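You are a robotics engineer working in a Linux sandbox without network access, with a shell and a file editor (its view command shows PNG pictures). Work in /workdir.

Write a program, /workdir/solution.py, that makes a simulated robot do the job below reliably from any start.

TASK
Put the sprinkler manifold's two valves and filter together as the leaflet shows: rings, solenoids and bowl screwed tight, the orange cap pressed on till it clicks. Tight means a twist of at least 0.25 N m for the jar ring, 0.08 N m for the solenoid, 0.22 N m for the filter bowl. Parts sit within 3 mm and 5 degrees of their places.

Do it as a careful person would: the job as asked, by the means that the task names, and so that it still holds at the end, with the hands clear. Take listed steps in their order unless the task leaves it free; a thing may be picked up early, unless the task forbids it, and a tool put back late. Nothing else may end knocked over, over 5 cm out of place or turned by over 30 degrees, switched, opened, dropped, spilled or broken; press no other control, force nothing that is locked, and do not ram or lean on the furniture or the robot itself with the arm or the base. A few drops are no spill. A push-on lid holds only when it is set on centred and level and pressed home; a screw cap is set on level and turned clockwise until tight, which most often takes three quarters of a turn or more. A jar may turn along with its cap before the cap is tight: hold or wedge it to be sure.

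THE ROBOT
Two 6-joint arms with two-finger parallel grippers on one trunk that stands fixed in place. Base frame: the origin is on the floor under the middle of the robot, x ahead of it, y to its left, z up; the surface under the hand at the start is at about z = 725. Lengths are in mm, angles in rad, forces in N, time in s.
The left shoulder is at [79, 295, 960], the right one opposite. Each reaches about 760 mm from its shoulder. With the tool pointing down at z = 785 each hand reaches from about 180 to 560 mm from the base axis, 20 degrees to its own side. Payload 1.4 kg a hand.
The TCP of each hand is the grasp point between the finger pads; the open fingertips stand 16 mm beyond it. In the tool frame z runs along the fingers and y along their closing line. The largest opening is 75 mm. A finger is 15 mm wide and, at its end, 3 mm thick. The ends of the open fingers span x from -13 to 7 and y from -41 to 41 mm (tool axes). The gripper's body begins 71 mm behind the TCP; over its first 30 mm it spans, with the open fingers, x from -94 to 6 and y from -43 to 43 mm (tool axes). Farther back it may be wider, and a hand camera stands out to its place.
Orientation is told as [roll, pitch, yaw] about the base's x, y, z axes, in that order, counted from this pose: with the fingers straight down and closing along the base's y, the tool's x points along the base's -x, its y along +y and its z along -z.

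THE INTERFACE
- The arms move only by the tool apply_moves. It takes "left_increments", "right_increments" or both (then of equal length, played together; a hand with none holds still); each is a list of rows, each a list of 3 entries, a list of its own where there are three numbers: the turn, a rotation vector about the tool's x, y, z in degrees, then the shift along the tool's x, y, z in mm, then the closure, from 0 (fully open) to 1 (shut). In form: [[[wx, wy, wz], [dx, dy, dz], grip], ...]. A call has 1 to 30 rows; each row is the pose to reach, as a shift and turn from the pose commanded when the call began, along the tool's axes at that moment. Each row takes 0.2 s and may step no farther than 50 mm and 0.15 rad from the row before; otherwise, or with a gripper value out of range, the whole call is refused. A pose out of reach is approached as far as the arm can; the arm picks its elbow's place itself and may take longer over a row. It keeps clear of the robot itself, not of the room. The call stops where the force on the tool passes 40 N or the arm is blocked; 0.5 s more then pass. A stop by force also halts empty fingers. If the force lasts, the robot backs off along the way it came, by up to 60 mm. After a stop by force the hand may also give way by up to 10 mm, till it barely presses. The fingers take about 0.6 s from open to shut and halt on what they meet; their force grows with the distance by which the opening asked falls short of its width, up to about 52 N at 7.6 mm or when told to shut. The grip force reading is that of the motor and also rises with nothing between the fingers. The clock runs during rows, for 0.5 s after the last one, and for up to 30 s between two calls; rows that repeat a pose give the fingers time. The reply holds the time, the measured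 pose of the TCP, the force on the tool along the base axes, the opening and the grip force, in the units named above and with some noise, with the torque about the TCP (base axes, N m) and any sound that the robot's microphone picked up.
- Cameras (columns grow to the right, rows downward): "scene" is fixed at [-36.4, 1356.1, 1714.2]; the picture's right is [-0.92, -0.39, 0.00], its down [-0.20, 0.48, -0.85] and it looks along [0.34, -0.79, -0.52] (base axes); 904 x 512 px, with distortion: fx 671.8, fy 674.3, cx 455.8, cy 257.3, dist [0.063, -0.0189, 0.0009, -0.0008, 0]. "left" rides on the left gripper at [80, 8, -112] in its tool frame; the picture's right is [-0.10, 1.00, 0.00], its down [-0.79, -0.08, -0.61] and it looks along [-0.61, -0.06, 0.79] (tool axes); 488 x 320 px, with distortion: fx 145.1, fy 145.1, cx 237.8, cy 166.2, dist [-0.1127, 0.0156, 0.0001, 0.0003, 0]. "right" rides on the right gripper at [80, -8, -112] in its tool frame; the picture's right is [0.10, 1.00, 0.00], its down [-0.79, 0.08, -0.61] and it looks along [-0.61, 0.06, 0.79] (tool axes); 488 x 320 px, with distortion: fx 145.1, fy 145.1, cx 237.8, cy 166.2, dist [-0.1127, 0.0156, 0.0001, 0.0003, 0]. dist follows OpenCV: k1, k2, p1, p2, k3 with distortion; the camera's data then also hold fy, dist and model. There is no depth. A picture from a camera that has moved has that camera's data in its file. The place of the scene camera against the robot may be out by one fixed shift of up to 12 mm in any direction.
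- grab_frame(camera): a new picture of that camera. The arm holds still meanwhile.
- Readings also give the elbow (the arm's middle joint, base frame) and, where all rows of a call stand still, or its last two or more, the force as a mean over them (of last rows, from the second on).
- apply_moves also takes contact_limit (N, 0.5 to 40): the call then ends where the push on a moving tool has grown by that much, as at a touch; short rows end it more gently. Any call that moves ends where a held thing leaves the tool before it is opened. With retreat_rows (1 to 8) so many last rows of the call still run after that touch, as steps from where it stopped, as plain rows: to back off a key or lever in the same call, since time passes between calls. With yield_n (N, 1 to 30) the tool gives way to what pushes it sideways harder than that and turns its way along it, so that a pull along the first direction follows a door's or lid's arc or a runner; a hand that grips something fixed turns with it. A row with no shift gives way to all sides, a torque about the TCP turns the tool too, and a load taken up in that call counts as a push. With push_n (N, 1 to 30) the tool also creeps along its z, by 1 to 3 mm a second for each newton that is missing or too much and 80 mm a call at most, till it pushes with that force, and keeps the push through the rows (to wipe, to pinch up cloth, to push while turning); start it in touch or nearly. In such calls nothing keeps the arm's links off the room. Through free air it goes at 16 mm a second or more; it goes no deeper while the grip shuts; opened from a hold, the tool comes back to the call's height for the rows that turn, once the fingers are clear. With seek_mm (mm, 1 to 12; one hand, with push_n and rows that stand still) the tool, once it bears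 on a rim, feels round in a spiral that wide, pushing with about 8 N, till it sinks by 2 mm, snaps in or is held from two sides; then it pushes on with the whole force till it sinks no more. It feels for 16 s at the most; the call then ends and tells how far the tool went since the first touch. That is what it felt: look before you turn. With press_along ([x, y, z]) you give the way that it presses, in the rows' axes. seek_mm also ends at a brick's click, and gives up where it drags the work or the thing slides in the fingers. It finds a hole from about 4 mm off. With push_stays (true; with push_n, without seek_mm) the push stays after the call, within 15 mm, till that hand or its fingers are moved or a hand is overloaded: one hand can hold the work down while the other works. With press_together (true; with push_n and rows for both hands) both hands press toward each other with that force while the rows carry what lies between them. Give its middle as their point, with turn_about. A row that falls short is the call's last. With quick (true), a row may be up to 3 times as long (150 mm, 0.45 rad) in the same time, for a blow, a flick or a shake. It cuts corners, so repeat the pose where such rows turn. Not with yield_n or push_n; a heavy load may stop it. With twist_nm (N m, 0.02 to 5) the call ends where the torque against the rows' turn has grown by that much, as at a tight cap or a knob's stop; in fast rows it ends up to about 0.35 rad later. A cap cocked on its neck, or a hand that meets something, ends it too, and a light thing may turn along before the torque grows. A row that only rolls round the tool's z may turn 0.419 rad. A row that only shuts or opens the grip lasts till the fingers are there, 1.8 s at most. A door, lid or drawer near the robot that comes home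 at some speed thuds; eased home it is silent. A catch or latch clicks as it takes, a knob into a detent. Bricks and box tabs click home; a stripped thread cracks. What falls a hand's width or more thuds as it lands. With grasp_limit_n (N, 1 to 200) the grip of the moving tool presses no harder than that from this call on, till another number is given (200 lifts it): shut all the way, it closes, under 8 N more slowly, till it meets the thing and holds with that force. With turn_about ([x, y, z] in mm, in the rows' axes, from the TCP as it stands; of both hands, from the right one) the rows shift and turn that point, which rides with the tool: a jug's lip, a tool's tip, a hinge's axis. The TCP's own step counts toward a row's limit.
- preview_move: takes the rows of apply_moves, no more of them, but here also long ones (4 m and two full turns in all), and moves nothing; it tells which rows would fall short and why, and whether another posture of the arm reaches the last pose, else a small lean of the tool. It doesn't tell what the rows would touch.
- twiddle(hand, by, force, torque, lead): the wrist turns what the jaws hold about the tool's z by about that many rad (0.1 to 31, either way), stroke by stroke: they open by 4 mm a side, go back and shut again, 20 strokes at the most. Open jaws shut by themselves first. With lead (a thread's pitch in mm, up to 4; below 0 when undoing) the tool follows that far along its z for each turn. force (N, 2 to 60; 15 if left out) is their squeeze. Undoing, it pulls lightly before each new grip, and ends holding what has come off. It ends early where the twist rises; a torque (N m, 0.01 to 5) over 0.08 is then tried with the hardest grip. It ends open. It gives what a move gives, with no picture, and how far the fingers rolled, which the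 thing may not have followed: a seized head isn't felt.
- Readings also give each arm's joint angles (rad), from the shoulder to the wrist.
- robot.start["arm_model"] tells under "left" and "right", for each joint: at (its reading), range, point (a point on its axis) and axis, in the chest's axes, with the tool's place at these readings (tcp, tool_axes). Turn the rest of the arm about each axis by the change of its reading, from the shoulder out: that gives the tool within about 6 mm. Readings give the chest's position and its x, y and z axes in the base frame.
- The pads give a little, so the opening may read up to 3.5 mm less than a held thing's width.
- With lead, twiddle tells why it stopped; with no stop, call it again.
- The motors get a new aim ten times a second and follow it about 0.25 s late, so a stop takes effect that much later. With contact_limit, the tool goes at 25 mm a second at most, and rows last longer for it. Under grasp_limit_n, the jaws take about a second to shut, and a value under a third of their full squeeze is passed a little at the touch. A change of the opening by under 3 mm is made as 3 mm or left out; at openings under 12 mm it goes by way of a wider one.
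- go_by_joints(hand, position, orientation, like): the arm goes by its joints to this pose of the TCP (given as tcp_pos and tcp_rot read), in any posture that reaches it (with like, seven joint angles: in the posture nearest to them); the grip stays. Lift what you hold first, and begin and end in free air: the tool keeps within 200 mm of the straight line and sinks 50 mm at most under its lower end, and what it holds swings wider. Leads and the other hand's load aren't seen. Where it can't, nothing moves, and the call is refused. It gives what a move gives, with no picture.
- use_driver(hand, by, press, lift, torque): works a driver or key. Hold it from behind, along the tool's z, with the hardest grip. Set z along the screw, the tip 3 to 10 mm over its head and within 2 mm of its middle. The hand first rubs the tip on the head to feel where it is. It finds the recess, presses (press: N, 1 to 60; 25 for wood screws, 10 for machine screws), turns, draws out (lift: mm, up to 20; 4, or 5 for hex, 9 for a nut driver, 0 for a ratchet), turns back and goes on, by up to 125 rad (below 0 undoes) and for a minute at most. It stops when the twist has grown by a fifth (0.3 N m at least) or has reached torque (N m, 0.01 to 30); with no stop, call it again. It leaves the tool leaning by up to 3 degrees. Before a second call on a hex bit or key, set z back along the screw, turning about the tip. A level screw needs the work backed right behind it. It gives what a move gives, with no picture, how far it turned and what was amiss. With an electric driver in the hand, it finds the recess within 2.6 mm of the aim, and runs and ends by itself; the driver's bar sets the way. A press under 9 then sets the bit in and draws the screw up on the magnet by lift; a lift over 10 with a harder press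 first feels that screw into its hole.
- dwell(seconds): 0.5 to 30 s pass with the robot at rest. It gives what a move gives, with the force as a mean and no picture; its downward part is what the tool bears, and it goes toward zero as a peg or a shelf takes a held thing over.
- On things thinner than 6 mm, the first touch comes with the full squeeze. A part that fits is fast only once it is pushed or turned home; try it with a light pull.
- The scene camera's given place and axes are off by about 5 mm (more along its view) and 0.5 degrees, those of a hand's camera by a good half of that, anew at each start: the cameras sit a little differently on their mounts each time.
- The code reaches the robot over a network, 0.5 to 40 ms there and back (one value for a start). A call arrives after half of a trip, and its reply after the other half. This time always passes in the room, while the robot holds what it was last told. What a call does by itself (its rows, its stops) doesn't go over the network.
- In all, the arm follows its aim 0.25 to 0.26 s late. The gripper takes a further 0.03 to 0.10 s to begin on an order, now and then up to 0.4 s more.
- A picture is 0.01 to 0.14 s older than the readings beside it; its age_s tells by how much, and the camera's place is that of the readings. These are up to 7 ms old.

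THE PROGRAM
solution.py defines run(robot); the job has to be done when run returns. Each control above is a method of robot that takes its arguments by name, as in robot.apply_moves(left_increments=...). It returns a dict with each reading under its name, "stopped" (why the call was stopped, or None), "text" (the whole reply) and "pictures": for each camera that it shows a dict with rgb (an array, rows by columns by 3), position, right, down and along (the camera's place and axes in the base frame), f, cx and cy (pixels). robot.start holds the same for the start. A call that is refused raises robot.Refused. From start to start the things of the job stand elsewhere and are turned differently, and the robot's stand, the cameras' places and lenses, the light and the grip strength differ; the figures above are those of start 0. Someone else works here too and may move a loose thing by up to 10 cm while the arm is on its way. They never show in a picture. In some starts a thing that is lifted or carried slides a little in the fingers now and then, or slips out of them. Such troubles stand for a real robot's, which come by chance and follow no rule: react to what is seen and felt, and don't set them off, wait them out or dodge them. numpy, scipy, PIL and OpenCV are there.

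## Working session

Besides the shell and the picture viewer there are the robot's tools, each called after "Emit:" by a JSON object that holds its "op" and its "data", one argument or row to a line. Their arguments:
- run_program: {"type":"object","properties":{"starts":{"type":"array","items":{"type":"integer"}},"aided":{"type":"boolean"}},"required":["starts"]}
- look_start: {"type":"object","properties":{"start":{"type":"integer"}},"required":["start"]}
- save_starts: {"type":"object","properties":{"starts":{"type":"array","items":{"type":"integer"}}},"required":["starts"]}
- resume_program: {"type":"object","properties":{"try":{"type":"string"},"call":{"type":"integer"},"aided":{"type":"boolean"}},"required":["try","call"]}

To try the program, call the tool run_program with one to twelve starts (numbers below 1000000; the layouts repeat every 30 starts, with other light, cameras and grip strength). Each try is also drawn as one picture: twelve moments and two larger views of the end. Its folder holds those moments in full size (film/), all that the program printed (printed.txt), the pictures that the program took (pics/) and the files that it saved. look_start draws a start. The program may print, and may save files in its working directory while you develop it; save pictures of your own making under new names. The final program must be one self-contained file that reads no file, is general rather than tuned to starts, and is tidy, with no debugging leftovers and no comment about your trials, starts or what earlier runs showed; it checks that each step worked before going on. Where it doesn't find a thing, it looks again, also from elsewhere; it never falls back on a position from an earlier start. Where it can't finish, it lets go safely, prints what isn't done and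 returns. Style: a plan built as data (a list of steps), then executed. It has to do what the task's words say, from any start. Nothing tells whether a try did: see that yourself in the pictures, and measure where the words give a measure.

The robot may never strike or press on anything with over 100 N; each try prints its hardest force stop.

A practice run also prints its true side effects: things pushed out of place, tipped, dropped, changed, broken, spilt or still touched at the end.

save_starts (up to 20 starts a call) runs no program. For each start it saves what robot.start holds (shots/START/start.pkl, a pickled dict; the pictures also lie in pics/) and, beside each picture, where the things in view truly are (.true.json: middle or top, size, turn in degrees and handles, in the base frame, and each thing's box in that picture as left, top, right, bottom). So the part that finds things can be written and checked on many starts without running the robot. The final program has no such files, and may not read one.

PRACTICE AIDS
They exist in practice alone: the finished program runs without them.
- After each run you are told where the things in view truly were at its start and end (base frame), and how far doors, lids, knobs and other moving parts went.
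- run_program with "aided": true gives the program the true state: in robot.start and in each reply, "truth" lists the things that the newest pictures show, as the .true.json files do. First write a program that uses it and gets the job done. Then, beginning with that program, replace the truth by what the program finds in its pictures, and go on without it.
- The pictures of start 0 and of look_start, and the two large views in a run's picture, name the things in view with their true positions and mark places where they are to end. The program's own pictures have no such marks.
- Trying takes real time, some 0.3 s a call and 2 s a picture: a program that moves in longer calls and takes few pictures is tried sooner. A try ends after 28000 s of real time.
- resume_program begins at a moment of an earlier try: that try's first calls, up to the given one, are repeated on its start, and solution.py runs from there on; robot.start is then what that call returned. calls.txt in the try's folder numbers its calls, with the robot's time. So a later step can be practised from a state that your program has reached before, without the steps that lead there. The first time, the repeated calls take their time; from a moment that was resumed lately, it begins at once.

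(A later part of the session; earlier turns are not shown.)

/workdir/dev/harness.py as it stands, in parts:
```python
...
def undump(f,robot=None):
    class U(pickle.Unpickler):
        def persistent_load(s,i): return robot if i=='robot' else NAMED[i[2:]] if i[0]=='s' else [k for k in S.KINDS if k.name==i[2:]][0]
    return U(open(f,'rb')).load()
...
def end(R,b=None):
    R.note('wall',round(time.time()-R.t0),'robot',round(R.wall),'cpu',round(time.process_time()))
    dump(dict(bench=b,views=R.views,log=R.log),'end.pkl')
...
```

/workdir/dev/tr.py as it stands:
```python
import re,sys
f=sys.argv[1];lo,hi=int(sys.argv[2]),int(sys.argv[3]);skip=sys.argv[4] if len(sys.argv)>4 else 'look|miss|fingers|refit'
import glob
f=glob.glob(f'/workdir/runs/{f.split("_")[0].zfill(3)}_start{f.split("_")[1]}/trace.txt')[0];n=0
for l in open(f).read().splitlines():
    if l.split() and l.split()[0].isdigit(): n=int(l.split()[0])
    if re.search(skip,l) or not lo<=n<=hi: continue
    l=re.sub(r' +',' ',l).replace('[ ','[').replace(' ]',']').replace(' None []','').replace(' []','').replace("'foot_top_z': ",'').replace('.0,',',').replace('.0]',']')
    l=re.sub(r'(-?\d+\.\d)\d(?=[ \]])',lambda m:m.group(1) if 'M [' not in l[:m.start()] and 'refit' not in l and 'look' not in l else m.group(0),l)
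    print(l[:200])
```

```bash
cd /workdir; cat dev/harness.py dev/build.py solution.py
```

```text
import sys,os,time,pickle,traceback,io,json
os.environ.setdefault('OMP_NUM_THREADS','1')
import numpy as np,cv2
import build
np.set_printoptions(precision=2,suppress=True,linewidth=220)
S=build.load()
class Logged:
    """wraps the robot: counts calls, keeps readings and truth"""
    def __init__(s,robot,n=0):
        s.r=robot;s.start=robot.start;s.Refused=robot.Refused;s.n=n;s.log=[];s.truth=robot.start.get('truth');s.wall=0
    def __getattr__(s,name):
        if name.startswith('__'): raise AttributeError(name)
        f=getattr(s.r,name)
        def call(**k):
            s.n+=1;t=time.time();r=f(**k);s.wall+=time.time()-t
            if r.get('truth'): s.truth=r['truth']
            s.log.append(dict({a:b for a,b in r.items() if a!='pictures'},n=s.n,call=name,args=k));s.lastpic=r.get('pictures') or getattr(s,'lastpic',None)
            return r
        return call
class P(pickle.Pickler):
    def persistent_id(s,o):
        if isinstance(o,Logged): return 'robot'
        if isinstance(o,S.Kind): return 'k:'+o.name
        if isinstance(o,(S.Lathe,S.Box)) and id(o) in SHAPES: return 's:'+SHAPES[id(o)]
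    def reducer_override(s,o):
        if isinstance(o,S.View):
            d=dict(o.__dict__,colours=None);d['image']=cv2.imencode('.png',np.clip(o.image*.8+.5,0,255).astype(np.uint8))[1]
            return mkview,(d,)
        return NotImplemented
def mkview(d):
    v=S.View.__new__(S.View);v.__dict__.update(d);v.image=cv2.imdecode(d['image'],-1).astype(np.float32)/.8;return v
def named():
    d={'k'+k.name:k.shape for k in S.KINDS};d['link']=S.LINK
    d.update({f'f{i}':x for i,x in enumerate(S.FINGER_SHAPES)});d.update({f'p{i}':x[0] for i,x in enumerate(S.PALM)});return d
NAMED=named();SHAPES={id(v):k for k,v in NAMED.items()}
def dump(o,f): P(open(f,'wb')).dump(o)
def undump(f,robot=None):
    class U(pickle.Unpickler):
        def persistent_load(s,i): return robot if i=='robot' else NAMED[i[2:]] if i[0]=='s' else [k for k in S.KINDS if k.name==i[2:]][0]
    return U(open(f,'rb')).load()
def gam(im,g=.7): return (255*(np.clip(im,0,255)/255.)**g).astype(np.uint8)
def closeup(v,c,half,px=300,bodies=(),others=None):
    o=v.eye;z=S.unit(np.array(c)-o);x=S.unit(np.cross(z,S.Z+1e-3));y=np.cross(z,x);d=S.norm(c-o)
    g=(np.arange(px)-px/2+.5)*half*2/px;Xs=c+g[None,:,None]*x+g[:,None,None]*y
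    im=gam(cv2.remap(v.image,v.project(Xs).astype(np.float32),None,cv2.INTER_CUBIC))
    for k,(sh,M) in enumerate(bodies):
        Pn=S.carry(M,sh.outline(S.carry(S.inverse(M),o))[0]);vis=S.cast(list(bodies),o,S.unit(Pn-o))[0]>S.norm(Pn-o)-1
        q=Pn[vis]-o;u=np.c_[q@x,q@y]/(q@z)[:,None]*d*px/2/half+px/2-.5
        for a in u[(abs(u)<2000).all(1)]: cv2.circle(im,tuple(np.round(a*16).astype(int)),10,[(0,255,0),(255,0,255),(0,255,255)][min(k,2)],-1,cv2.LINE_AA,4)
    return im
def overlay(v,bodies,s=2):
    im=cv2.resize(gam(v.image),None,fx=s,fy=s,interpolation=cv2.INTER_CUBIC)
    for sh,M in bodies:
        Pn=S.carry(M,sh.outline(S.carry(S.inverse(M),v.eye))[0]);vis=S.cast(list(bodies),v.eye,S.unit(Pn-v.eye))[0]>S.norm(Pn-v.eye)-1
        u=v.project(Pn[vis])
        for a in u[v.shows(u)]: cv2.circle(im,tuple(np.round(((a+.5)*s-.5)*16).astype(int)),9,(0,255,0),-1,cv2.LINE_AA,4)
    return np.ascontiguousarray(im[::-1,::-1])
def sheet(ims,cols,name,labels=None):
    ims=[np.ascontiguousarray(i).copy() for i in ims]
    if labels is not None:
        for i,l in zip(ims,labels): cv2.putText(i,str(l),(3,14),0,.45,(255,255,255),3);cv2.putText(i,str(l),(3,14),0,.45,(200,0,0),1)
    while len(ims)%cols: ims.append(ims[0]*0)
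    cv2.imwrite(name if '/' in name or name.endswith('g') else f'/workdir/tmp/{name}.png',np.vstack([np.hstack(ims[k:k+cols]) for k in range(0,len(ims),cols)])[...,::-1])
TW=np.array([57.3]*3+[1]*3)
def begin(robot,n=0):
    R=Logged(robot,n);out=open('trace.txt','w');t0=time.time();R.views=[]
    def note(*a): print(R.n,*[np.round(x,2) if isinstance(x,(float,np.ndarray,np.floating)) else x for x in a],file=out,flush=True)
    def seen_by(b,arm,v,L):
        v.n=R.n;v.hand=arm.hand;R.views.append(dict(n=R.n,hand=arm.hand,angles=arm.readings,pose=v.pose,hands=list(v.hands),gain=v.image[::40,::40].mean((0,1)),trusted=v.trusted,manifold=b.manifold))
        note('look',arm.hand,'share',L['share'],'fits',len(L['fits']),'step',S.untwist(v.pose@S.inverse(L['expected']),L['arm'].pose[:3,3])*TW,'man',S.untwist(b.manifold@S.inverse(b.board),b.board[:3,3])[2:5]*TW[2:5])
    S.note=note;S.seen_by=seen_by;R.note=note;R.t0=t0
    return R
def end(R,b=None):
    R.note('wall',round(time.time()-R.t0),'robot',round(R.wall),'cpu',round(time.process_time()))
    dump(dict(bench=b,views=R.views,log=R.log),'end.pkl')
def truth_of(i):
    T={}
    for c in ['scene','left','right']:
        for t in json.load(open(f'/workdir/shots/{i%30}/pics/000_{c}.true.json'))['things']:
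            if 'size' in t: T[(t['name'],tuple(t['centre']))]=t
    return list(T.values())
KIND={k.name:k for k in S.KINDS};KIND['flush cap']=S.CAP
def true_pose(t):
    """truth gives no heading for the axis of a lying part: yaw is that of its x or y axis"""
    k=KIND[t['name']];c=np.array(t['centre'],float);h=np.radians(t['yaw']);tl=np.radians(t['tilt'])
    L=54 if k is S.SOLENOID else k.length
    return [S.frame(S.turn(S.Z,h+d)@S.turn(S.Y,tl),c)@S.shift(z=-L/2) for d in (np.arange(24)*np.pi/12 if 3<t['tilt']<177 else [0])]
def seed_parts(b,views,truth):
    T={(t['name'],tuple(t['centre'])):t for t in truth if 'size' in t and t['name'] in KIND}
    g=[t for t in T.values() if t['name']=='gasket'][0]['centre'];b.W=b.board@S.inverse(S.shift(g[0]+8,g[1]+212,737))
    for t in T.values():
        k=KIND[t['name']];c=S.carry(b.W,t['centre']);V=sorted([v for v in views if v.shows(v.project(c),8)],key=lambda v:S.norm(v.eye-c))[:5];best=[]
        for M in true_pose(t):
            M=b.W@M
            if views:
                m,_,sh=S.fit_bodies(V,[(k.shape,M)],b.all_but(),c,S.spread(.03 if t['tilt']%180 else 1e-4,(.7,.7,.3)),(3,));best.append((sh,m@M))
            else: best.append((np.random.rand(),M))
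        b.parts.append(S.Part(k,max(best,key=lambda a:a[0])[1],views=V))
    b.surveyed=True
"""python build.py  -> writes solution.py (final, debug lines stripped) ; load() -> module with debug lines"""
import glob,sys,types,re
def source(debug):
    parts=[open(f).read() for f in sorted(glob.glob('/workdir/src/[a-z]_*.py'))]
    s='\n\n'.join(parts)
    return s if debug else ''.join(l for l in s.splitlines(True) if not l.rstrip().endswith('#dbg'))
def load():
    m=types.ModuleType('sol');sys.modules['sol']=m
    m.note=lambda *a:None;m.seen_by=lambda *a:None;m.mark=lambda *a:None;m.state=lambda *a:None;m.sounds=lambda *a:None
    for f in sorted(glob.glob('/workdir/src/[a-z]_*.py')): exec(compile(open(f).read(),f,'exec'),m.__dict__)
    return m
if __name__=='__main__': open('/workdir/solution.py','w').write(source(False))
import sys
sys.path.insert(0,'/workdir/dev')
from exp import *
def run(robot):
    R=begin(robot);hooks(R);b=None;n=start_no()
    V={0:(20,3,25,4),1:(20,3,25,4),2:(20,1.5,25,4),3:(20,1.5,25,4),4:(20,3,6,4),6:(20,3,6,4),9:(20,1.5,6,4),10:(20,1.5,6,4),15:(10,1.5,12,3),24:(10,1.5,12,3),27:(30,3,12,3),29:(30,3,12,3)}[n]
    S.LOOSE[:]=V[:2];S.GASKET.squeeze,S.GASKET.squash=V[2:];held=(5,) if n%2 else (5,10,15,20,25,30)
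    try:
        b=S.Bench(R);V=b.survey();seed_parts(b,V,truth_of(n));save(R,b,'survey');del V
        for step in S.PLAN[12:]:
            try:
                z=do(R,b,step,held=held)
                if step.kind is S.SCREEN and z>45 or step.kind is S.GASKET and z>40: break
            except S.Trouble as e:
                R.note(e)
                if step.kind is not S.GASKET: break
    except Exception: R.note(traceback.format_exc())
    finally: finish(R,b)
```

```bash
cd /workdir; python dev/tr.py 15_2 0 2000 'look|miss|fingers |refit|guide|hold|board' | cut -c1-170 | head -120
```

```text
32 plan gasket 1.2 [('right', 30, -2.9, [-0, 0, 1, 579.6, -23.7, 787])]
38 shut 49.0 50.2 18.1
39 stopped right stopped in row 28 (right hand): the held thing left the tool; the commanded pose is now the measured one
40 stopped right stopped in row 4 (right hand): the held thing left the tool; the commanded pose is now the measured one
40 the gasket slipped
40 TRUTH gasket [532, -312, 747] tilt 0 yaw -101.0 est-true [0.0 0.1 -0.2]
42 plan gasket 1.2 [('right', 30, -2.9, [-0, 0, 1, 579.6, -23.7, 787])]
48 shut 49.0 50.2 18.2
49 stopped right stopped in row 27 (right hand): the held thing left the tool; the commanded pose is now the measured one
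50 stopped right stopped in row 3 (right hand): the held thing left the tool; the commanded pose is now the measured one
50 the gasket slipped
50 TRUTH gasket [532, -312, 747] tilt 0 yaw -115.0 est-true [0.2 -0.2 -0.3]
52 plan gasket 1.2 [('right', 30, -2.9, [-0, 0, 1, 579.6, -23.7, 787])]
57 shut 48.6 50.2 17.1
58 stopped right stopped in row 28 (right hand): the held thing left the tool; the commanded pose is now the measured one
59 stopped right stopped in row 4 (right hand): the held thing left the tool; the commanded pose is now the measured one
59 the gasket slipped
59 TRUTH gasket [531, -314, 750] tilt 7 yaw -126.0 est-true [1.5 1.7 -3.3]
61 plan gasket 1.2 [('right', 30, -2.9, [-0, 0, 1, 579.6, -23.7, 787])]
68 shut 48.6 50.2 17.9
69 stopped right stopped in row 21 (right hand): the held thing left the tool; the commanded pose is now the measured one
70 TRUTH gasket [532, -312, 764] tilt 3 yaw -110.0 est-true [0.6 -0.4 -17.4]
74 a move is out of reach
74 plan filter screen 0.4 [('right', 45, 26.6, [-0, 0, 1, 579.4, -24, 779])]
82 shut 24.6 25.3 26.8
83 TRUTH filter screen [673, -406, 789] tilt 0 yaw 23.0 est-true [0.4 0.9 -16.7]
89 hover [0.3 0.0 56.2 -0.0 -0.0] lag [0.1 0.8 -1.6] Fz 0.8
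89 TRUTH filter screen [580, -15, 828] tilt 0 yaw 49.0 est-true [-0.7 0.3 6.8]
96 entry [-3.1 -1.0 55.3 4.3 2.6] lag [0.5 0.1 -1.6] Fz 0.9
97 enter [1.8 0.8 46.6 -0.5 -0.] lag [-1.3 -0.2 -2.6] Fz 2.9
98 sink [2.2 0.4 44.5 -0.5 -0.0] lag [-1.7 0.1 -6.1] Fz 7.6
99 rocked [3.3 0.3 42.3 -0.7 0.2] lag [-2.8 -0.0 -4.8] Fz 6.6
101 seated [2. 0.9 42.8 -0.8 0.4] lag [-2.7 -0.0 -4.8] Fz 6.6
101 TRUTH filter screen [582, -13, 814] tilt 1 yaw 49.0 est-true [0.2 0.0 0.8]
105 TRUTH filter screen [582, -13, 814] tilt 1 yaw 49.0 est-true [0.6 -0.3 0.5]
105 RESULT filter screen [1.8 0.5 42.5] [-0.6 0.1]
106 plan filter bowl 0.5 [('right', 45, 36.9, [-0, 0, 1, 580.7, -23.9, 785.7])]
113 shut 38.1 37.8 38.7
114 TRUTH filter bowl [626, -341, 800] tilt 0 yaw -90.0 est-true [1.9 0.8 -18.2]
121 hover [-0.7 -1.1 117.2 -1.6 -1.4] lag [1.5 2.0 1.0] Fz 0.7
121 TRUTH filter bowl [579, -15, 899] tilt 1 yaw -50.0 est-true [0.5 0.2 9.6]
128 entry [-1.6 -1.9 55.6 -2.0 -1.5] lag [-0.4 0.4 -1.9] Fz 0.2
129 enter [1.2 2.3 48.1 -0.2 -0.7] lag [-0.7 -1.4 -4.1] Fz 4.2
130 circled [0.9 0.8 47.7 -0.2 -0.3] lag [-0.4 -0.0 -3.6] Fz 2.9
132 seated [0.2 -0.0 48.9 -0.2 -0.6] lag [-0.4 -0.0 -3.6] Fz 2.9
132 TRUTH filter bowl [580, -13, 832] tilt 0 yaw -50.0 est-true [0.7 -1.4 -0.5]
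134 first [0.6 -0.6 48.3 -0.3 0.0] lag [-0.8 -0.4 -3.2] Fz 3.4
137 TRUTH filter bowl [581, -14, 831] tilt 0 yaw -79.0 est-true [-1.4 0.0 -0.8]
137 RESULT filter bowl [-0.9 -0.6 47.7] [-0.5 -0.1]
137 stroke right 110.0 60.0 [1.3 7.8 48.9]
144 turn 0 z 47.7 grip 39.4 37.8 37.8 by 109.9 felt -0.1 0.1 [-9.2 -8.1 1.4]
149 turn 1 z 46.7 grip 39.4 38.1 38.1 by 109.4 felt 0.0 0.1 [-7.9 -8.7 1.5]
154 turn 2 z 45.8 grip 39.5 37.4 37.4 by 109.5 felt 0.0 0.1 [-6.7 -9.1 0.7]
157 TRUTH filter bowl [580, -14, 829] tilt 0 yaw -45.0 est-true [-0.8 0.3 -1.3]
157 AT filter bowl [0.0 -0.3 45.1] [-1.0 0.6]
160 turn 3 z 45.1 grip 38.7 38.1 38.1 by 109.3 felt 0.0 0.0 [0.4 -0.3 0.4]
165 turn 4 z 44.2 grip 39.6 37.8 37.8 by 109.5 felt -0.0 0.1 [-8.5 -7.9 0.3]
170 turn 5 z 43.3 grip 39.3 37.4 37.4 by 109.6 felt 0.0 0.1 [-5.5 -7.1 -0.2]
173 TRUTH filter bowl [580, -14, 826] tilt 0 yaw -13.0 est-true [-0.9 0.1 -1.1]
173 AT filter bowl [-0.1 -0.0 42.3] [-0.8 0.4]
176 turn 6 z 42.3 grip 39.2 38.1 38.1 by 109.3 felt 0.0 0.1 [-7. -8.4 -0.5]
179 TRUTH filter bowl [581, -14, 825] tilt 0 yaw -122.0 est-true [-1.1 0.1 -0.9]
179 AT filter bowl [-0.0 0.1 41.5] [-0.7 0.2]
182 turn 7 z 41.5 grip 39.3 37.8 37.8 by 109.2 felt -0.0 0.1 [-6.6 -8.5 -0.2]
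185 TRUTH filter bowl [581, -14, 824] tilt 0 yaw 130.0 est-true [-1.8 0.2 -0.9]
185 AT filter bowl [-1.0 0.5 40.5] [-0.3 0.2]
188 turn 8 z 40.5 grip 39.7 37.8 37.8 by 109.4 felt 0.0 0.1 [-3.4 -3.8 1.2]
191 TRUTH filter bowl [581, -14, 823] tilt 0 yaw 20.0 est-true [-0.9 0.1 -0.7]
191 AT filter bowl [-0.6 0.3 39.7] [-0.3 0.1]
194 stopped right stopped in row 15 (right hand): the torque grew by the amount asked; the commanded pose is now the measured one
194 turn 9 z 39.7 grip 36.5 38.1 38.1 by 63.0 felt 0.0 -0.2 [1.7 2. -0.2] stopped in row 15 (right hand): the torque grew by the amount asked; the commanded pose is now t
196 TRUTH filter bowl [582, -14, 823] tilt 0 yaw -44.0 est-true [-1.2 -0.9 -1.3]
196 AT filter bowl [-1.2 -0.7 39.1] [0.3 0.1]
199 stopped right stopped in row 3 (right hand): the torque grew by the amount asked; the commanded pose is now the measured one
199 turn 10 z 39.1 grip 39.7 38.1 38.1 by 2.2 felt -0.0 -0.3 [-9.7 -2. -0.4] stopped in row 3 (right hand): the torque grew by the amount asked; the commanded pose is now
201 TRUTH filter bowl [581, -14, 823] tilt 0 yaw -46.0 est-true [-1.5 -0.0 -1.4]
201 AT filter bowl [-0.9 -1.0 39.0] [0.0 0.4]
204 stopped right stopped in row 3 (right hand): the torque grew by the amount asked; the commanded pose is now the measured one
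204 turn 11 z 39.0 grip 38.8 37.8 37.8 by 2.1 felt -0.2 -0.4 [-11.2 -2. 0.5] stopped in row 3 (right hand): the torque grew by the amount asked; the commanded pose is now
206 TRUTH filter bowl [579, -14, 822] tilt 0 yaw -48.0 est-true [-0.3 0.4 -0.3]
206 AT filter bowl [-0.5 -0.6 39.1] [-0.1 -0.4]
208 TRUTH filter bowl [579, -14, 822] tilt 0 yaw -48.0 est-true [0.2 -0.6 0.1]
208 RESULT filter bowl [-0.1 -1.9 39.6] [0.0 0.3]
208 plan orange cap 1.1 [('right', 40, 6.4, [-0, -0, 1, 578.6, -23, 863])]
215 shut 23.0 23.6 33.6
216 TRUTH flush cap [388, -228, 754] tilt 0 yaw -118.0 est-true [-0.6 1.4 -21.6]
221 hover [-0.3 -1.1 139.0 -6.8 -3.9] lag [0.0 1.2 -1.7] Fz 2.4
221 TRUTH flush cap [579, -16, 883] tilt 8 yaw -89.0 est-true [2.6 -2.1 8.5]
228 entry [-2.7 0.0 135.2 -6.9 -3.9] lag [1.6 -0.0 -1.1] Fz 2.3
229 enter [-1.1 0.2 125.7 0.0 -0.1] lag [1.3 1.4 -1.2] Fz -0.9
230 sink [-0.4 -1.2 124.6 0.1 -0.0] lag [0.8 2.1 -1.9] Fz 1.2
232 seated [-0.9 -0.6 125.9 -0.0 -0.0] lag [0.8 2.1 -1.9] Fz 1.2
232 TRUTH flush cap [580, -14, 870] tilt 0 yaw -89.0 est-true [-1.3 -0.8 0.4]
233 press 5 [-0.1 0.3 0.2 -1.8 1.1 -5.7] [4. 1.4 3.2] 23.0
234 press 10 [-0.1 0.4 0.0 -1.5 0.2 -7.3] [-6.9 -4.9 5.3] 23.0
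235 press 15 [-0.2 0.7 0.1 -1.1 -0.4 -8.9] [-6.7 -4.5 11.4] 23.0
236 press 20 [-0.1 0.7 0.2 -2.3 0.2 -11.2] [-3.7 -1.8 16.1] 23.0 ['heard: snap']
237 press 25 [-0.0 0.8 0.2 -2.3 -0.7 -12.6] [-3.3 -1.8 19.7] 23.0
238 press 30 [-0.2 1.2 0.2 -5.7 -0.2 -16.5] [-3.7 -2.9 23.2] 23.0
239 pressed [-2.1 0.8 120.2 0.2 -0.0] lag [2.0 0.7 3.5] Fz -1.5
243 TRUTH flush cap [579, -14, 864] tilt 0 yaw -90.0 est-true [-0.9 -0.6 0.5]
243 RESULT orange cap [-0.7 -0.3 119.9] [0.3 -0.0]
253 press 5 [0.2 0.1 -0.1 -0.1 -0.1 -1.8] [-5.7 -3.4 3.2] 0.0
254 press 10 [0.1 0.2 -0.0 -0.9 0.1 -2.9] [5. 3.5 10.7] 0.0
255 press 15 [-0.0 0.5 -0.0 -1.2 -0.3 -4.5] [-6.1 -3.9 11.9] 0.0
256 press 20 [0.0 0.6 0.0 -1.8 0.3 -5.7] [0.1 -0.2 18.1] 0.0
257 press 25 [0.0 0.7 -0.0 -1.7 -0.5 -7.5] [-7.4 -4.2 22.2] 0.0
258 press 30 [-0.2 1.2 0.1 -4.0 -0.6 -10.8] [-3.4 -2.8 25.8] 0.0
259 press 35 [-0.5 1.8 0.0 -4.7 -2.4 -16.8] [-6.7 -4.2 26.1] 0.0
262 TRUTH flush cap [580, -14, 864] tilt 0 yaw -90.0 est-true [-0.5 -0.4 -0.2]
262 RESULT orange cap [0.2 -0.0 119.2] [-0.2 -0.1]
262 wall 878 robot 849 cpu 28
```

```bash
cd /workdir; for s in 0 1 3 4 6 9 10 15 24 27 29; do echo "== $s"; python dev/tr.py 15_$s 0 2000 'look|miss|fingers |refit|guide|hold|board' | awk '/plan filter screen/{exit} {print}' | grep -v 'plan gasket' | sed -e 's/stopped right stopped in //; s/(right hand): the held thing left the tool.*/LEFT/; s/TRUTH gasket//; s/est-true.*//; s/the gasket slipped//' | tr '\n' '|' | cut -c1-900; echo; done
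```

```text
== 0
37 shut 48.6 50.2 13.9|38 row 11 LEFT|39 row 4 LEFT|39 |39  [586, -163, 748] tilt 17 yaw -101.0 |47 shut 49.0 50.2 18.6|48 row 24 LEFT|49  [595, -164, 748] tilt 21 yaw -95.0 |56 hover [1.5 1. 64.0 -4.6 -3.7] lag [-2.2 -0.9 -10.5] Fz 13.4|56  [593, -163, 748] tilt 21 yaw -94.0 |63 entry [1.1 1.4 66.1 -5. -4.0] lag [-7.5 -6.0 -25.7] Fz 12.5|64 hooked [2.0 2.4 57.5 -3.4 -2.9] lag [-6.8 -5.5 -30.1] Fz 32.7|66 hooked seen [2.5 -2.6 62.8 -3.5 -2.8] lag [-6.6 -5.1 -29.6] Fz 32.7|66  [587, -163, 748] tilt 21 yaw -94.0 |68  [587, -163, 748] tilt 21 yaw -94.0 |75 tamp 30 [0.7 0.6 -2.5]|76  [587, -163, 748] tilt 21 yaw -94.0 |83 row 10 (right hand): the force on the tool passed its limit at 41 N (the readings are from after the stop); the commanded pose is now the measured one|83 tamp 45 [4.0 2.1 4.5]|86  [587, -163, 748] tilt 21 yaw -94.0 |86 RESULT gasket [0.0 -0.0 8.9] [0.0 -0.0]|

== 1
38 shut 48.6 50.2 23.0|39 row 8 LEFT|40  [582, -312, 747] tilt 0 yaw -90.0 |46 hover [0.1 -0.0 57.5 -4.3 -2.5] lag [0.3 0.9 -0.9] Fz 2.5|46  [582, -312, 747] tilt 0 yaw -90.0 |50 entry [-0.9 -0.0 55.5 -4.3 -2.7] lag [0.5 0.4 0.5] Fz 0.1|51 hooked [2.1 1.4 50.7 -4.6 -2.8] lag [0.1 0.5 -1.3] Fz 2.0|53 hooked seen [2.1 1.4 48.3 4.7 2.6] lag [0.1 0.5 -1.3] Fz 2.0|53  [582, -312, 747] tilt 0 yaw -90.0 |55  [582, -312, 747] tilt 0 yaw -90.0 |60 tamp 30 [-0.1 -0.0 -12.1]|61  [582, -312, 747] tilt 0 yaw -90.0 |68 tamp 45 [0.4 -0.9 -20.]|71  [582, -312, 747] tilt 0 yaw -90.0 |71 RESULT gasket [0.0 0.0 8.1] [0.0 0.]|

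== 3
38 shut 49.0 50.2 23.0|39 row 14 LEFT|40  [538, -263, 781] tilt 154 yaw 88.0 |46 hover [-0.5 0.6 57.1 -4.3 -2.5] lag [0.4 0.4 -2.6] Fz 0.8|46  [537, -264, 748] tilt 160 yaw 94.0 |52 entry [-0.5 -0.1 56.5 -4.5 -2.7] lag [0.3 -0.3 -2.0] Fz 1.9|53 hooked [2.9 2.0 50.7 -4.8 -2.9] lag [-0.4 -1.1 -3.5] Fz -0.3|55 hooked seen [2.5 2.0 52.9 -3.2 -2.3] lag [-0.4 -1.1 -3.5] Fz -0.3|55  [537, -264, 748] tilt 160 yaw 94.0 |57  [537, -264, 748] tilt 160 yaw 94.0 |63 tamp 30 [-0.9 -0.2 -10.8]|64  [537, -264, 748] tilt 160 yaw 94.0 |71 tamp 45 [-0.5 0.3 -18.8]|74  [537, -264, 748] tilt 160 yaw 94.0 |74 RESULT gasket [0.0 0.0 9.0] [0.0 -0.]|

== 4
37 shut 48.7 50.2 9.1|39 row 4 LEFT|39 |39  [532, -310, 749] tilt 8 yaw -90.0 |47 shut 49.0 50.2 22.8|48 row 24 LEFT|49 row 3 LEFT|49 |49  [529, -308, 748] tilt 21 yaw -82.0 |58 shut 50.0 50.2 8.9|60  [531, -307, 748] tilt 20 yaw -78.0 |65 hover [0.2 0.6 58.0 -4.4 -2.7] lag [-0.3 -0.4 -0.9] Fz 1.2|65  [531, -307, 748] tilt 20 yaw -78.0 |72 entry [-1.4 0.5 56.8 -4.4 -2.3] lag [1.6 -0.9 -1.7] Fz 0.7|73 hooked [2.5 2.6 50.0 -4.8 -2.5] lag [0.3 -1.4 -2.3] Fz 0.3|75 hooked seen [2.9 2.7 50.7 -5.0 -2.6] lag [0.3 -1.4 -2.3] Fz 0.3|75  [531, -307, 748] tilt 20 yaw -78.0 |77  [531, -307, 748] tilt 20 yaw -78.0 |84 tamp 30 [-0.4 -1.3 -12.8]|85  [531, -307, 748] tilt 20 yaw -78.0 |92 tamp 45 [0.0 0.1 -18.4]|95  [531, -307, 748] tilt 20 yaw -78.0 |95 RESULT gasket [0.0 -0. 9.0] [0.0 0.]|

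== 6
38 shut 49.6 50.2 6.3|39 row 22 LEFT|40  [533, -157, 748] tilt 21 yaw -73.0 |45 hover [-0.3 -0.5 57.6 -3.8 -3.0] lag [-0.0 0.5 -1.0] Fz 2.9|45  [533, -157, 748] tilt 21 yaw -73.0 |52 entry [-0.7 -1.1 56.3 -3.9 -3.4] lag [0.1 1.2 -0.4] Fz 2.1|53 hooked [2.8 2.8 50.5 -4.4 -3.7] lag [-1.1 -0.6 -1.7] Fz 2.1|55 hooked seen [2.8 2.4 52.4 -4.5 -3.9] lag [-1.1 -0.6 -1.7] Fz 2.1|55  [533, -157, 748] tilt 21 yaw -73.0 |57  [533, -157, 748] tilt 21 yaw -73.0 |63 tamp 30 [-0.8 -0.0 -12.4]|64  [533, -157, 748] tilt 21 yaw -73.0 |70 tamp 45 [-0.0 -0.6 -19.0]|73  [533, -157, 748] tilt 21 yaw -73.0 |73 RESULT gasket [0.0 0.0 9.0] [0.0 -0.]|

== 9
37 shut 49.4 50.2 6.8|40 row 4 LEFT|40 |40  [530, -161, 749] tilt 8 yaw -91.0 |47 shut 49.0 50.2 6.0|48 row 30 LEFT|49 row 5 LEFT|49 |49  [530, -157, 748] tilt 21 yaw -99.0 |57 shut 49.8 50.2 5.7|60  [534, -157, 748] tilt 20 yaw -96.0 |66 hover [-0.1 -0.4 56.9 -3.7 -3.2] lag [0.4 0.0 -2.0] Fz 0.9|66  [534, -157, 748] tilt 20 yaw -96.0 |70 entry [-0.9 -0.4 56.2 -3.7 -3.3] lag [0.4 -0.6 -2.0] Fz 1.3|71 hooked [2.3 1.6 50.1 -3.9 -3.5] lag [-0.6 -0.8 -3.3] Fz 1.7|73 hooked seen [2.9 1.6 51.1 -4.1 -3.7] lag [-0.6 -0.8 -3.3] Fz 1.7|73  [534, -157, 748] tilt 20 yaw -96.0 |75  [534, -157, 748] tilt 20 yaw -96.0 |81 tamp 30 [-0.1 0.2 -11.1]|82  [534, -157, 748] tilt 20 yaw -96.0 |89 tamp 45 [0.9 -0.1 -16.2]|92  [534, -157, 748] tilt 20 yaw -96.0 |92 RESULT gasket [0.0 -0.0 9.1] [0.0 -0.0]|

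== 10
37 shut 48.8 50.2 4.7|38 row 22 LEFT|39 row 5 LEFT|39 |39  [532, -212, 747] tilt 0 yaw -78.0 |48 shut 49.4 50.2 7.7|51 row 5 LEFT|51 |51  [532, -212, 747] tilt 0 yaw -79.0 |59 shut 49.4 50.2 9.5|62 row 4 LEFT|62 |62  [532, -212, 747] tilt 0 yaw -77.0 |69 shut 49.6 50.2 6.9|70 row 23 LEFT|71 row 5 LEFT|71 |71  [529, -214, 749] tilt 12 yaw -74.0 |73 |

== 15
38 shut 49.6 50.2 7.8|40 row 12 LEFT|41 row 3 LEFT|41 |41  [532, -262, 747] tilt 0 yaw -93.0 |50 shut 49.0 50.2 14.2|51 row 29 LEFT|52  [531, -262, 749] tilt 5 yaw -106.0 |58 hover [-0.0 0.6 58.6 -4.2 -2.4] lag [0.3 0.4 -2.] Fz 1.7|58  [532, -262, 747] tilt 0 yaw -107.0 |61 a move is out of reach|61  [532, -262, 747] tilt 0 yaw -107.0 |63  [532, -262, 747] tilt 0 yaw -107.0 |70 tamp 30 [-0.2 -0.0 -10.0]|71  [532, -262, 747] tilt 0 yaw -107.0 |77 tamp 45 [0. -0.0 -17.3]|80  [532, -262, 747] tilt 0 yaw -107.0 |80 RESULT gasket [0.0 0.0 8.1] [0.0 0.0]|

== 24
36 shut 48.4 50.2 14.1|38 row 12 LEFT|39 row 4 LEFT|39 |39  [578, -164, 751] tilt 2 yaw -88.0 |48 shut 49.3 50.2 13.0|51  [579, -166, 748] tilt 21 yaw -91.0 |57 hover [1.1 -0.1 57.2 -4.2 -3.4] lag [0.1 0.9 0.] Fz 1.3|57  [579, -166, 748] tilt 21 yaw -91.0 |64 entry [-0.9 0.1 56.9 -3.9 -3.5] lag [0.1 -0.1 -2.2] Fz 3.4|65 hooked [2.0 2.9 55.5 -4.2 -3.7] lag [-0.4 -0.9 -8.2] Fz 12.8|67 hooked seen [2.1 3.3 59.4 -4.3 -4.0] lag [-0.4 -0.8 -8.2] Fz 12.8|67  [578, -166, 748] tilt 20 yaw -95.0 |69  [578, -166, 748] tilt 20 yaw -95.0 |74 tamp 30 [0.9 1.1 -4.0]|75  [578, -165, 748] tilt 21 yaw -94.0 |79 tamp 45 [1.4 1.3 -4.7]|82  [578, -165, 748] tilt 21 yaw -93.0 |82 RESULT gasket [0.0 0.0 8.9] [0. -0.0]|

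== 27
38 shut 48.3 50.2 23.0|39 row 12 LEFT|40 row 4 LEFT|40 |40  [532, -212, 747] tilt 0 yaw -113.0 |49 shut 49.3 50.2 12.7|50 row 11 LEFT|51 row 4 LEFT|51 |51  [531, -213, 757] tilt 7 yaw -130.0 |59 shut 49.0 50.2 8.7|60 row 24 LEFT|61 row 4 LEFT|61 |61  [532, -213, 747] tilt 0 yaw -135.0 |69 shut 49.3 50.2 15.6|70 row 11 LEFT|71 row 3 LEFT|71 |71  [531, -214, 749] tilt 9 yaw -156.0 |73 |

== 29
37 shut 48.5 50.2 14.5|38 row 12 LEFT|39  [534, -211, 749] tilt 8 yaw -117.0 |45 hover [0.1 0.9 58.6 -4.1 -3.3] lag [1.7 -0.0 0.6] Fz 1.7|45  [533, -212, 747] tilt 0 yaw -113.0 |52 entry [-1.0 -0.8 54.2 -3.7 -3.2] lag [1.6 0.3 0.2] Fz 2.2|53 hooked [1.1 0.9 48.7 -3.9 -3.4] lag [1.6 0.4 -0.5] Fz 1.8|55 hooked seen [1.2 1.7 47.8 -2.7 -2.4] lag [1.6 0.4 -0.5] Fz 1.8|55  [533, -212, 747] tilt 0 yaw -113.0 |57  [533, -212, 747] tilt 0 yaw -113.0 |64 tamp 30 [-0.6 -0.1 -13.7]|65  [533, -212, 747] tilt 0 yaw -113.0 |72 tamp 45 [-0.9 -0.1 -19.1]|75  [533, -212, 747] tilt 0 yaw -113.0 |75 RESULT gasket [0. -0. 7.9] [0. -0.]|
```

```bash
cd /workdir/dev; cat tt.py; cat > t30.py <<'E'
from harness import *
import sys
for s in sys.argv[2].split(','):
    D=undump(f'/workdir/runs/{sys.argv[1]}_start{s}/end.pkl');print('==',s);lo,hi=int(sys.argv[3]),int(sys.argv[4]);z0=None
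    for r in D['log']:
        if lo<=r['n']<=hi and 'right_tcp_pos' in r and r['right_opening']<53:
            g=[t for t in r.get('truth') or [] if t['name']=='gasket']
            z=r['right_tcp_pos'][2]
            if r['args'].get('grasp_limit_n'): z0=z
            print(r['n'],'op',r['right_opening'],'F',r['right_gripper_force'],'dz',round(z-(z0 or z),1),g and (g[0].get('centre'),g[0].get('tilt'),g[0].get('yaw')),'LEFT' if r.get('stopped') else '')
E
python t30.py 015 2,27,24,3 30 72
```

```text
from harness import *
import glob
def tlog(run,name,lo=0,hi=9999):
    f=glob.glob(f'/workdir/runs/{run.split("_")[0].zfill(3)}_start{run.split("_")[1]}/end.pkl')[0];E=undump(f);last=None;out=[]
    for r in E['log']:
        if lo<=r['n']<=hi:
            T=[(t['centre'],t['tilt'],t['yaw']) for t in r.get('truth') or [] if t['name']==name and 'centre' in t]
            s=' '.join(f"{[int(c) for c in a]} t{b} y{int(y)}".replace(', ',',') for a,b,y in T)
            if T and s!=last: out.append(f"{r['n']}:{s}");last=s
    print(run,' | '.join(out))
if __name__=='__main__':
    for run in sys.argv[1].split(','): tlog(run,sys.argv[2],*map(int,sys.argv[3:]))
== 2
38 op 49.0 F 18.1 dz 0.0 ([532.0, -311.0, 747.0], 0, -90.0) 
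39 op 47.7 F 11.7 dz 6.2 ([533.0, -311.0, 751.0], 5, -105.0) LEFT
40 op 45.4 F 0.1 dz 17.9 ([532.0, -312.0, 747.0], 0, -101.0) LEFT
48 op 49.0 F 18.2 dz 0.0 ([533.0, -312.0, 748.0], 0, -101.0) 
49 op 47.4 F 9.8 dz 6.2 ([533.0, -314.0, 751.0], 4, -115.0) LEFT
50 op 45.4 F 0.0 dz 15.3 ([532.0, -312.0, 747.0], 0, -115.0) LEFT
57 op 48.6 F 17.1 dz 0.0 ([532.0, -312.0, 747.0], 0, -115.0) 
58 op 47.7 F 12.0 dz 6.1 ([533.0, -314.0, 751.0], 4, -126.0) LEFT
59 op 45.4 F 0.1 dz 16.3 ([531.0, -314.0, 750.0], 7, -126.0) LEFT
68 op 48.6 F 17.9 dz 0.0 ([533.0, -312.0, 747.0], 0, -126.0) 
69 op 45.4 F 0.3 dz 2.3 ([531.0, -312.0, 751.0], 2, -110.0) LEFT
70 op 45.4 F 1.1 dz 23.0 ([532.0, -312.0, 764.0], 3, -110.0) 
71 op 45.4 F 0.0 dz 57.7 ([537.0, -311.0, 748.0], 20, -100.0) 
72 op 45.4 F 0.1 dz 57.3 ([537.0, -311.0, 748.0], 20, -100.0) 
== 27
38 op 48.3 F 23.0 dz 0.0 ([532.0, -211.0, 747.0], 0, -90.0) 
39 op 49.0 F 16.3 dz 5.5 ([532.0, -211.0, 747.0], 0, -109.0) LEFT
40 op 47.3 F 0.1 dz 19.7 ([532.0, -212.0, 747.0], 0, -113.0) LEFT
49 op 49.3 F 12.7 dz 0.0 ([532.0, -211.0, 747.0], 0, -113.0) 
50 op 47.6 F 2.7 dz 3.9 ([532.0, -213.0, 752.0], 7, -130.0) LEFT
51 op 47.3 F 0.2 dz 14.5 ([531.0, -213.0, 757.0], 7, -130.0) LEFT
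59 op 49.0 F 8.7 dz 0.0 ([532.0, -211.0, 747.0], 0, -131.0) 
60 op 47.9 F 5.7 dz 9.9 ([533.0, -213.0, 751.0], 2, -133.0) LEFT
61 op 47.3 F 0.0 dz 21.6 ([532.0, -213.0, 747.0], 0, -135.0) LEFT
69 op 49.3 F 15.6 dz 0.0 ([532.0, -212.0, 747.0], 0, -135.0) 
70 op 48.6 F 11.5 dz 5.6 ([533.0, -213.0, 751.0], 4, -154.0) LEFT
71 op 46.6 F 0.0 dz 16.0 ([531.0, -214.0, 749.0], 9, -156.0) LEFT
== 24
36 op 48.4 F 14.1 dz 0.0 ([582.0, -163.0, 747.0], 1, -87.0) 
37 op 48.4 F 13.6 dz 0.1 ([581.0, -163.0, 747.0], 1, -93.0) 
38 op 48.4 F 12.9 dz 4.6 ([581.0, -163.0, 751.0], 4, -90.0) LEFT
39 op 46.1 F 0.2 dz 11.5 ([578.0, -164.0, 751.0], 2, -88.0) LEFT
48 op 49.3 F 13.0 dz 0.0 ([578.0, -164.0, 749.0], 23, -83.0) 
49 op 49.0 F 9.8 dz 0.4 ([578.0, -164.0, 750.0], 28, -83.0) 
50 op 47.0 F 0.1 dz 4.5 ([579.0, -166.0, 748.0], 21, -91.0) 
51 op 47.0 F 0.1 dz 21.3 ([579.0, -166.0, 748.0], 21, -91.0) 
52 op 47.0 F 0.1 dz 71.0 ([579.0, -166.0, 748.0], 21, -91.0) 
53 op 47.0 F 0.0 dz 71.1 ([579.0, -166.0, 748.0], 21, -91.0) 
56 op 47.0 F 0.1 dz 55.0 ([579.0, -166.0, 748.0], 21, -91.0) 
57 op 47.0 F 0.0 dz 62.9 ([579.0, -166.0, 748.0], 21, -91.0) 
58 op 47.0 F 0.0 dz 60.5 ([579.0, -166.0, 748.0], 21, -91.0) 
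61 op 47.0 F 0.1 dz 63.9 ([579.0, -166.0, 748.0], 21, -91.0) 
62 op 47.0 F 0.1 dz 69.3 ([578.0, -165.0, 748.0], 18, -96.0) 
63 op 47.0 F 0.0 dz 66.8 ([578.0, -165.0, 748.0], 18, -96.0) 
64 op 47.0 F 0.1 dz 66.1 ([578.0, -165.0, 748.0], 20, -96.0) 
65 op 47.0 F 0.1 dz 64.9 ([578.0, -166.0, 748.0], 20, -96.0) 
68 op 47.0 F 0.0 dz 68.2 ([578.0, -166.0, 748.0], 20, -95.0) 
71 op 31.0 F 0.1 dz 66.6 ([578.0, -165.0, 748.0], 21, -95.0) 
72 op 31.0 F 0.1 dz 69.1 ([578.0, -165.0, 748.0], 21, -95.0) 
== 3
38 op 49.0 F 23.0 dz 0.0 ([532.0, -261.0, 747.0], 0, -90.0) 
39 op 44.7 F 0.8 dz 0.1 ([539.0, -263.0, 769.0], 155, 89.0) LEFT
40 op 44.7 F 0.9 dz 21.1 ([538.0, -263.0, 781.0], 154, 88.0) 
41 op 44.5 F 0.1 dz 57.6 ([537.0, -264.0, 748.0], 160, 94.0) 
42 op 44.5 F 0.2 dz 57.9 ([537.0, -264.0, 748.0], 160, 94.0) 
45 op 44.5 F 0.0 dz 54.3 ([537.0, -264.0, 748.0], 160, 94.0) 
46 op 44.5 F 0.2 dz 51.1 ([537.0, -264.0, 748.0], 160, 94.0) 
47 op 44.5 F 0.0 dz 50.6 ([537.0, -264.0, 748.0], 160, 94.0) 
50 op 44.5 F 0.0 dz 46.9 ([537.0, -264.0, 748.0], 160, 94.0) 
51 op 44.5 F 0.1 dz 53.6 ([537.0, -264.0, 748.0], 160, 94.0) 
52 op 44.5 F 0.0 dz 52.3 ([537.0, -264.0, 748.0], 160, 94.0) 
53 op 44.5 F 0.0 dz 46.5 ([537.0, -264.0, 748.0], 160, 94.0) 
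56 op 44.5 F 0.0 dz 47.1 ([537.0, -264.0, 748.0], 160, 94.0) 
59 op 29.5 F 0.0 dz 63.4 ([537.0, -264.0, 748.0], 160, 94.0) 
60 op 29.5 F 0.1 dz 64.5 ([537.0, -264.0, 748.0], 160, 94.0) 
61 op 29.5 F 0.1 dz 61.0 ([537.0, -264.0, 748.0], 160, 94.0) 
62 op 29.5 F 0.0 dz 59.4 ([537.0, -264.0, 748.0], 160, 94.0) 
63 op 29.5 F 0.0 dz 49.5 ([537.0, -264.0, 748.0], 160, 94.0) 
64 op 29.5 F 0.0 dz 61.9 ([537.0, -264.0, 748.0], 160, 94.0) 
65 op 29.5 F 0.1 dz 63.3 ([537.0, -264.0, 748.0], 160, 94.0) 
66 op 44.5 F 0.0 dz 63.9 ([537.0, -264.0, 748.0], 160, 94.0) 
67 op 44.5 F 0.1 dz 56.2 ([537.0, -264.0, 748.0], 160, 94.0) 
68 op 44.5 F 0.0 dz 62.7 ([537.0, -264.0, 748.0], 160, 94.0) 
69 op 44.5 F 0.0 dz 60.8 ([537.0, -264.0, 748.0], 160, 94.0) 
70 op 44.5 F 0.0 dz 58.9 ([537.0, -264.0, 748.0], 160, 94.0) 
71 op 44.5 F 0.1 dz 39.2 ([537.0, -264.0, 748.0], 160, 94.0) 
72 op 44.5 F 0.0 dz 61.0 ([537.0, -264.0, 748.0], 160, 94.0) 
```

```bash
cd /workdir/dev; grep -l "plan gasket" ../runs/01[234]*/trace.txt | tr '\n' ' '; echo; for f in $(grep -l "plan gasket" ../runs/01[234]*/trace.txt); do grep -H "TRUTH gasket" $f | awk '{print $1,$2,$3,$4,$5,$6,$7,$8,$9,$10}' | sed 's/..\/runs\///; s/\/trace.txt//' | tail -1; done
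```

```text
../runs/012_start12/trace.txt ../runs/012_start13/trace.txt ../runs/012_start18/trace.txt ../runs/012_start19/trace.txt ../runs/012_start6/trace.txt ../runs/012_start9/trace.txt ../runs/014_start0/trace.txt ../runs/014_start24/trace.txt ../runs/014_start25/trace.txt ../runs/014_start26/trace.txt ../runs/014_start27/trace.txt ../runs/014_start28/trace.txt 
014_start24:67 TRUTH gasket [577.0, -166.0, 748.0] tilt 21 yaw -85.0
014_start25:92 TRUTH gasket [523.0, -151.0, 748.0] tilt 21 yaw -116.0
014_start27:77 TRUTH gasket [580.0, 86.0, 787.0] tilt 9 yaw -59.0
```

```bash
cd /workdir/dev; python t30.py 014 27 30 80 | head -30; grep -c . ../runs/014_start27/trace.txt; ls ../runs/014_start27 ../runs/015_start2
```

```text
== 27
38 op 48.3 F 23.5 dz 0.0 ([532.0, -211.0, 747.0], 0, -90.0) 
39 op 47.6 F 0.1 dz 14.6 ([532.0, -212.0, 747.0], 0, -91.0) LEFT
48 op 49.3 F 11.1 dz 0.0 ([532.0, -211.0, 747.0], 1, -92.0) 
49 op 47.3 F 0.0 dz 14.5 ([532.0, -212.0, 747.0], 0, -96.0) LEFT
58 op 49.3 F 6.6 dz 0.0 ([532.0, -211.0, 747.0], 1, -97.0) 
59 op 47.9 F 0.8 dz 19.0 ([532.0, -211.0, 763.0], 2, -97.0) 
60 op 47.9 F 0.8 dz 57.3 ([582.0, 82.0, 800.0], 10, -58.0) 
61 op 47.9 F 0.5 dz 57.2 ([582.0, 82.0, 800.0], 10, -58.0) 
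64 op 47.9 F 0.8 dz 54.2 ([578.0, 84.0, 797.0], 9, -57.0) 
67 op 47.9 F 1.0 dz 53.1 ([579.0, 85.0, 796.0], 10, -57.0) 
68 op 47.9 F 0.7 dz 50.1 ([579.0, 85.0, 793.0], 10, -57.0) 
69 op 47.9 F 0.7 dz 50.0 ([579.0, 86.0, 793.0], 10, -57.0) 
70 op 49.0 F 8.6 dz 43.0 ([580.0, 86.0, 787.0], 9, -59.0) 
73 op 49.0 F 8.9 dz 43.8 ([580.0, 86.0, 787.0], 9, -59.0) 
80 op 37.7 F 0.0 dz 64.7 ([580.0, 86.0, 787.0], 9, -59.0) 
191
../runs/014_start27:
calls.txt
ck_filter screen.pkl
ck_gasket.pkl
ck_survey.pkl
end.pkl
film
film.png
marks0.jpg
marks1.jpg
pics
printed.txt
solution.py
survey.pkl
trace.txt

../runs/015_start2:
calls.txt
ck_filter bowl.pkl
ck_filter screen.pkl
ck_orange cap.pkl
ck_survey.pkl
end.pkl
film
film.png
marks0.jpg
marks1.jpg
pics
printed.txt
solution.py
trace.txt
```

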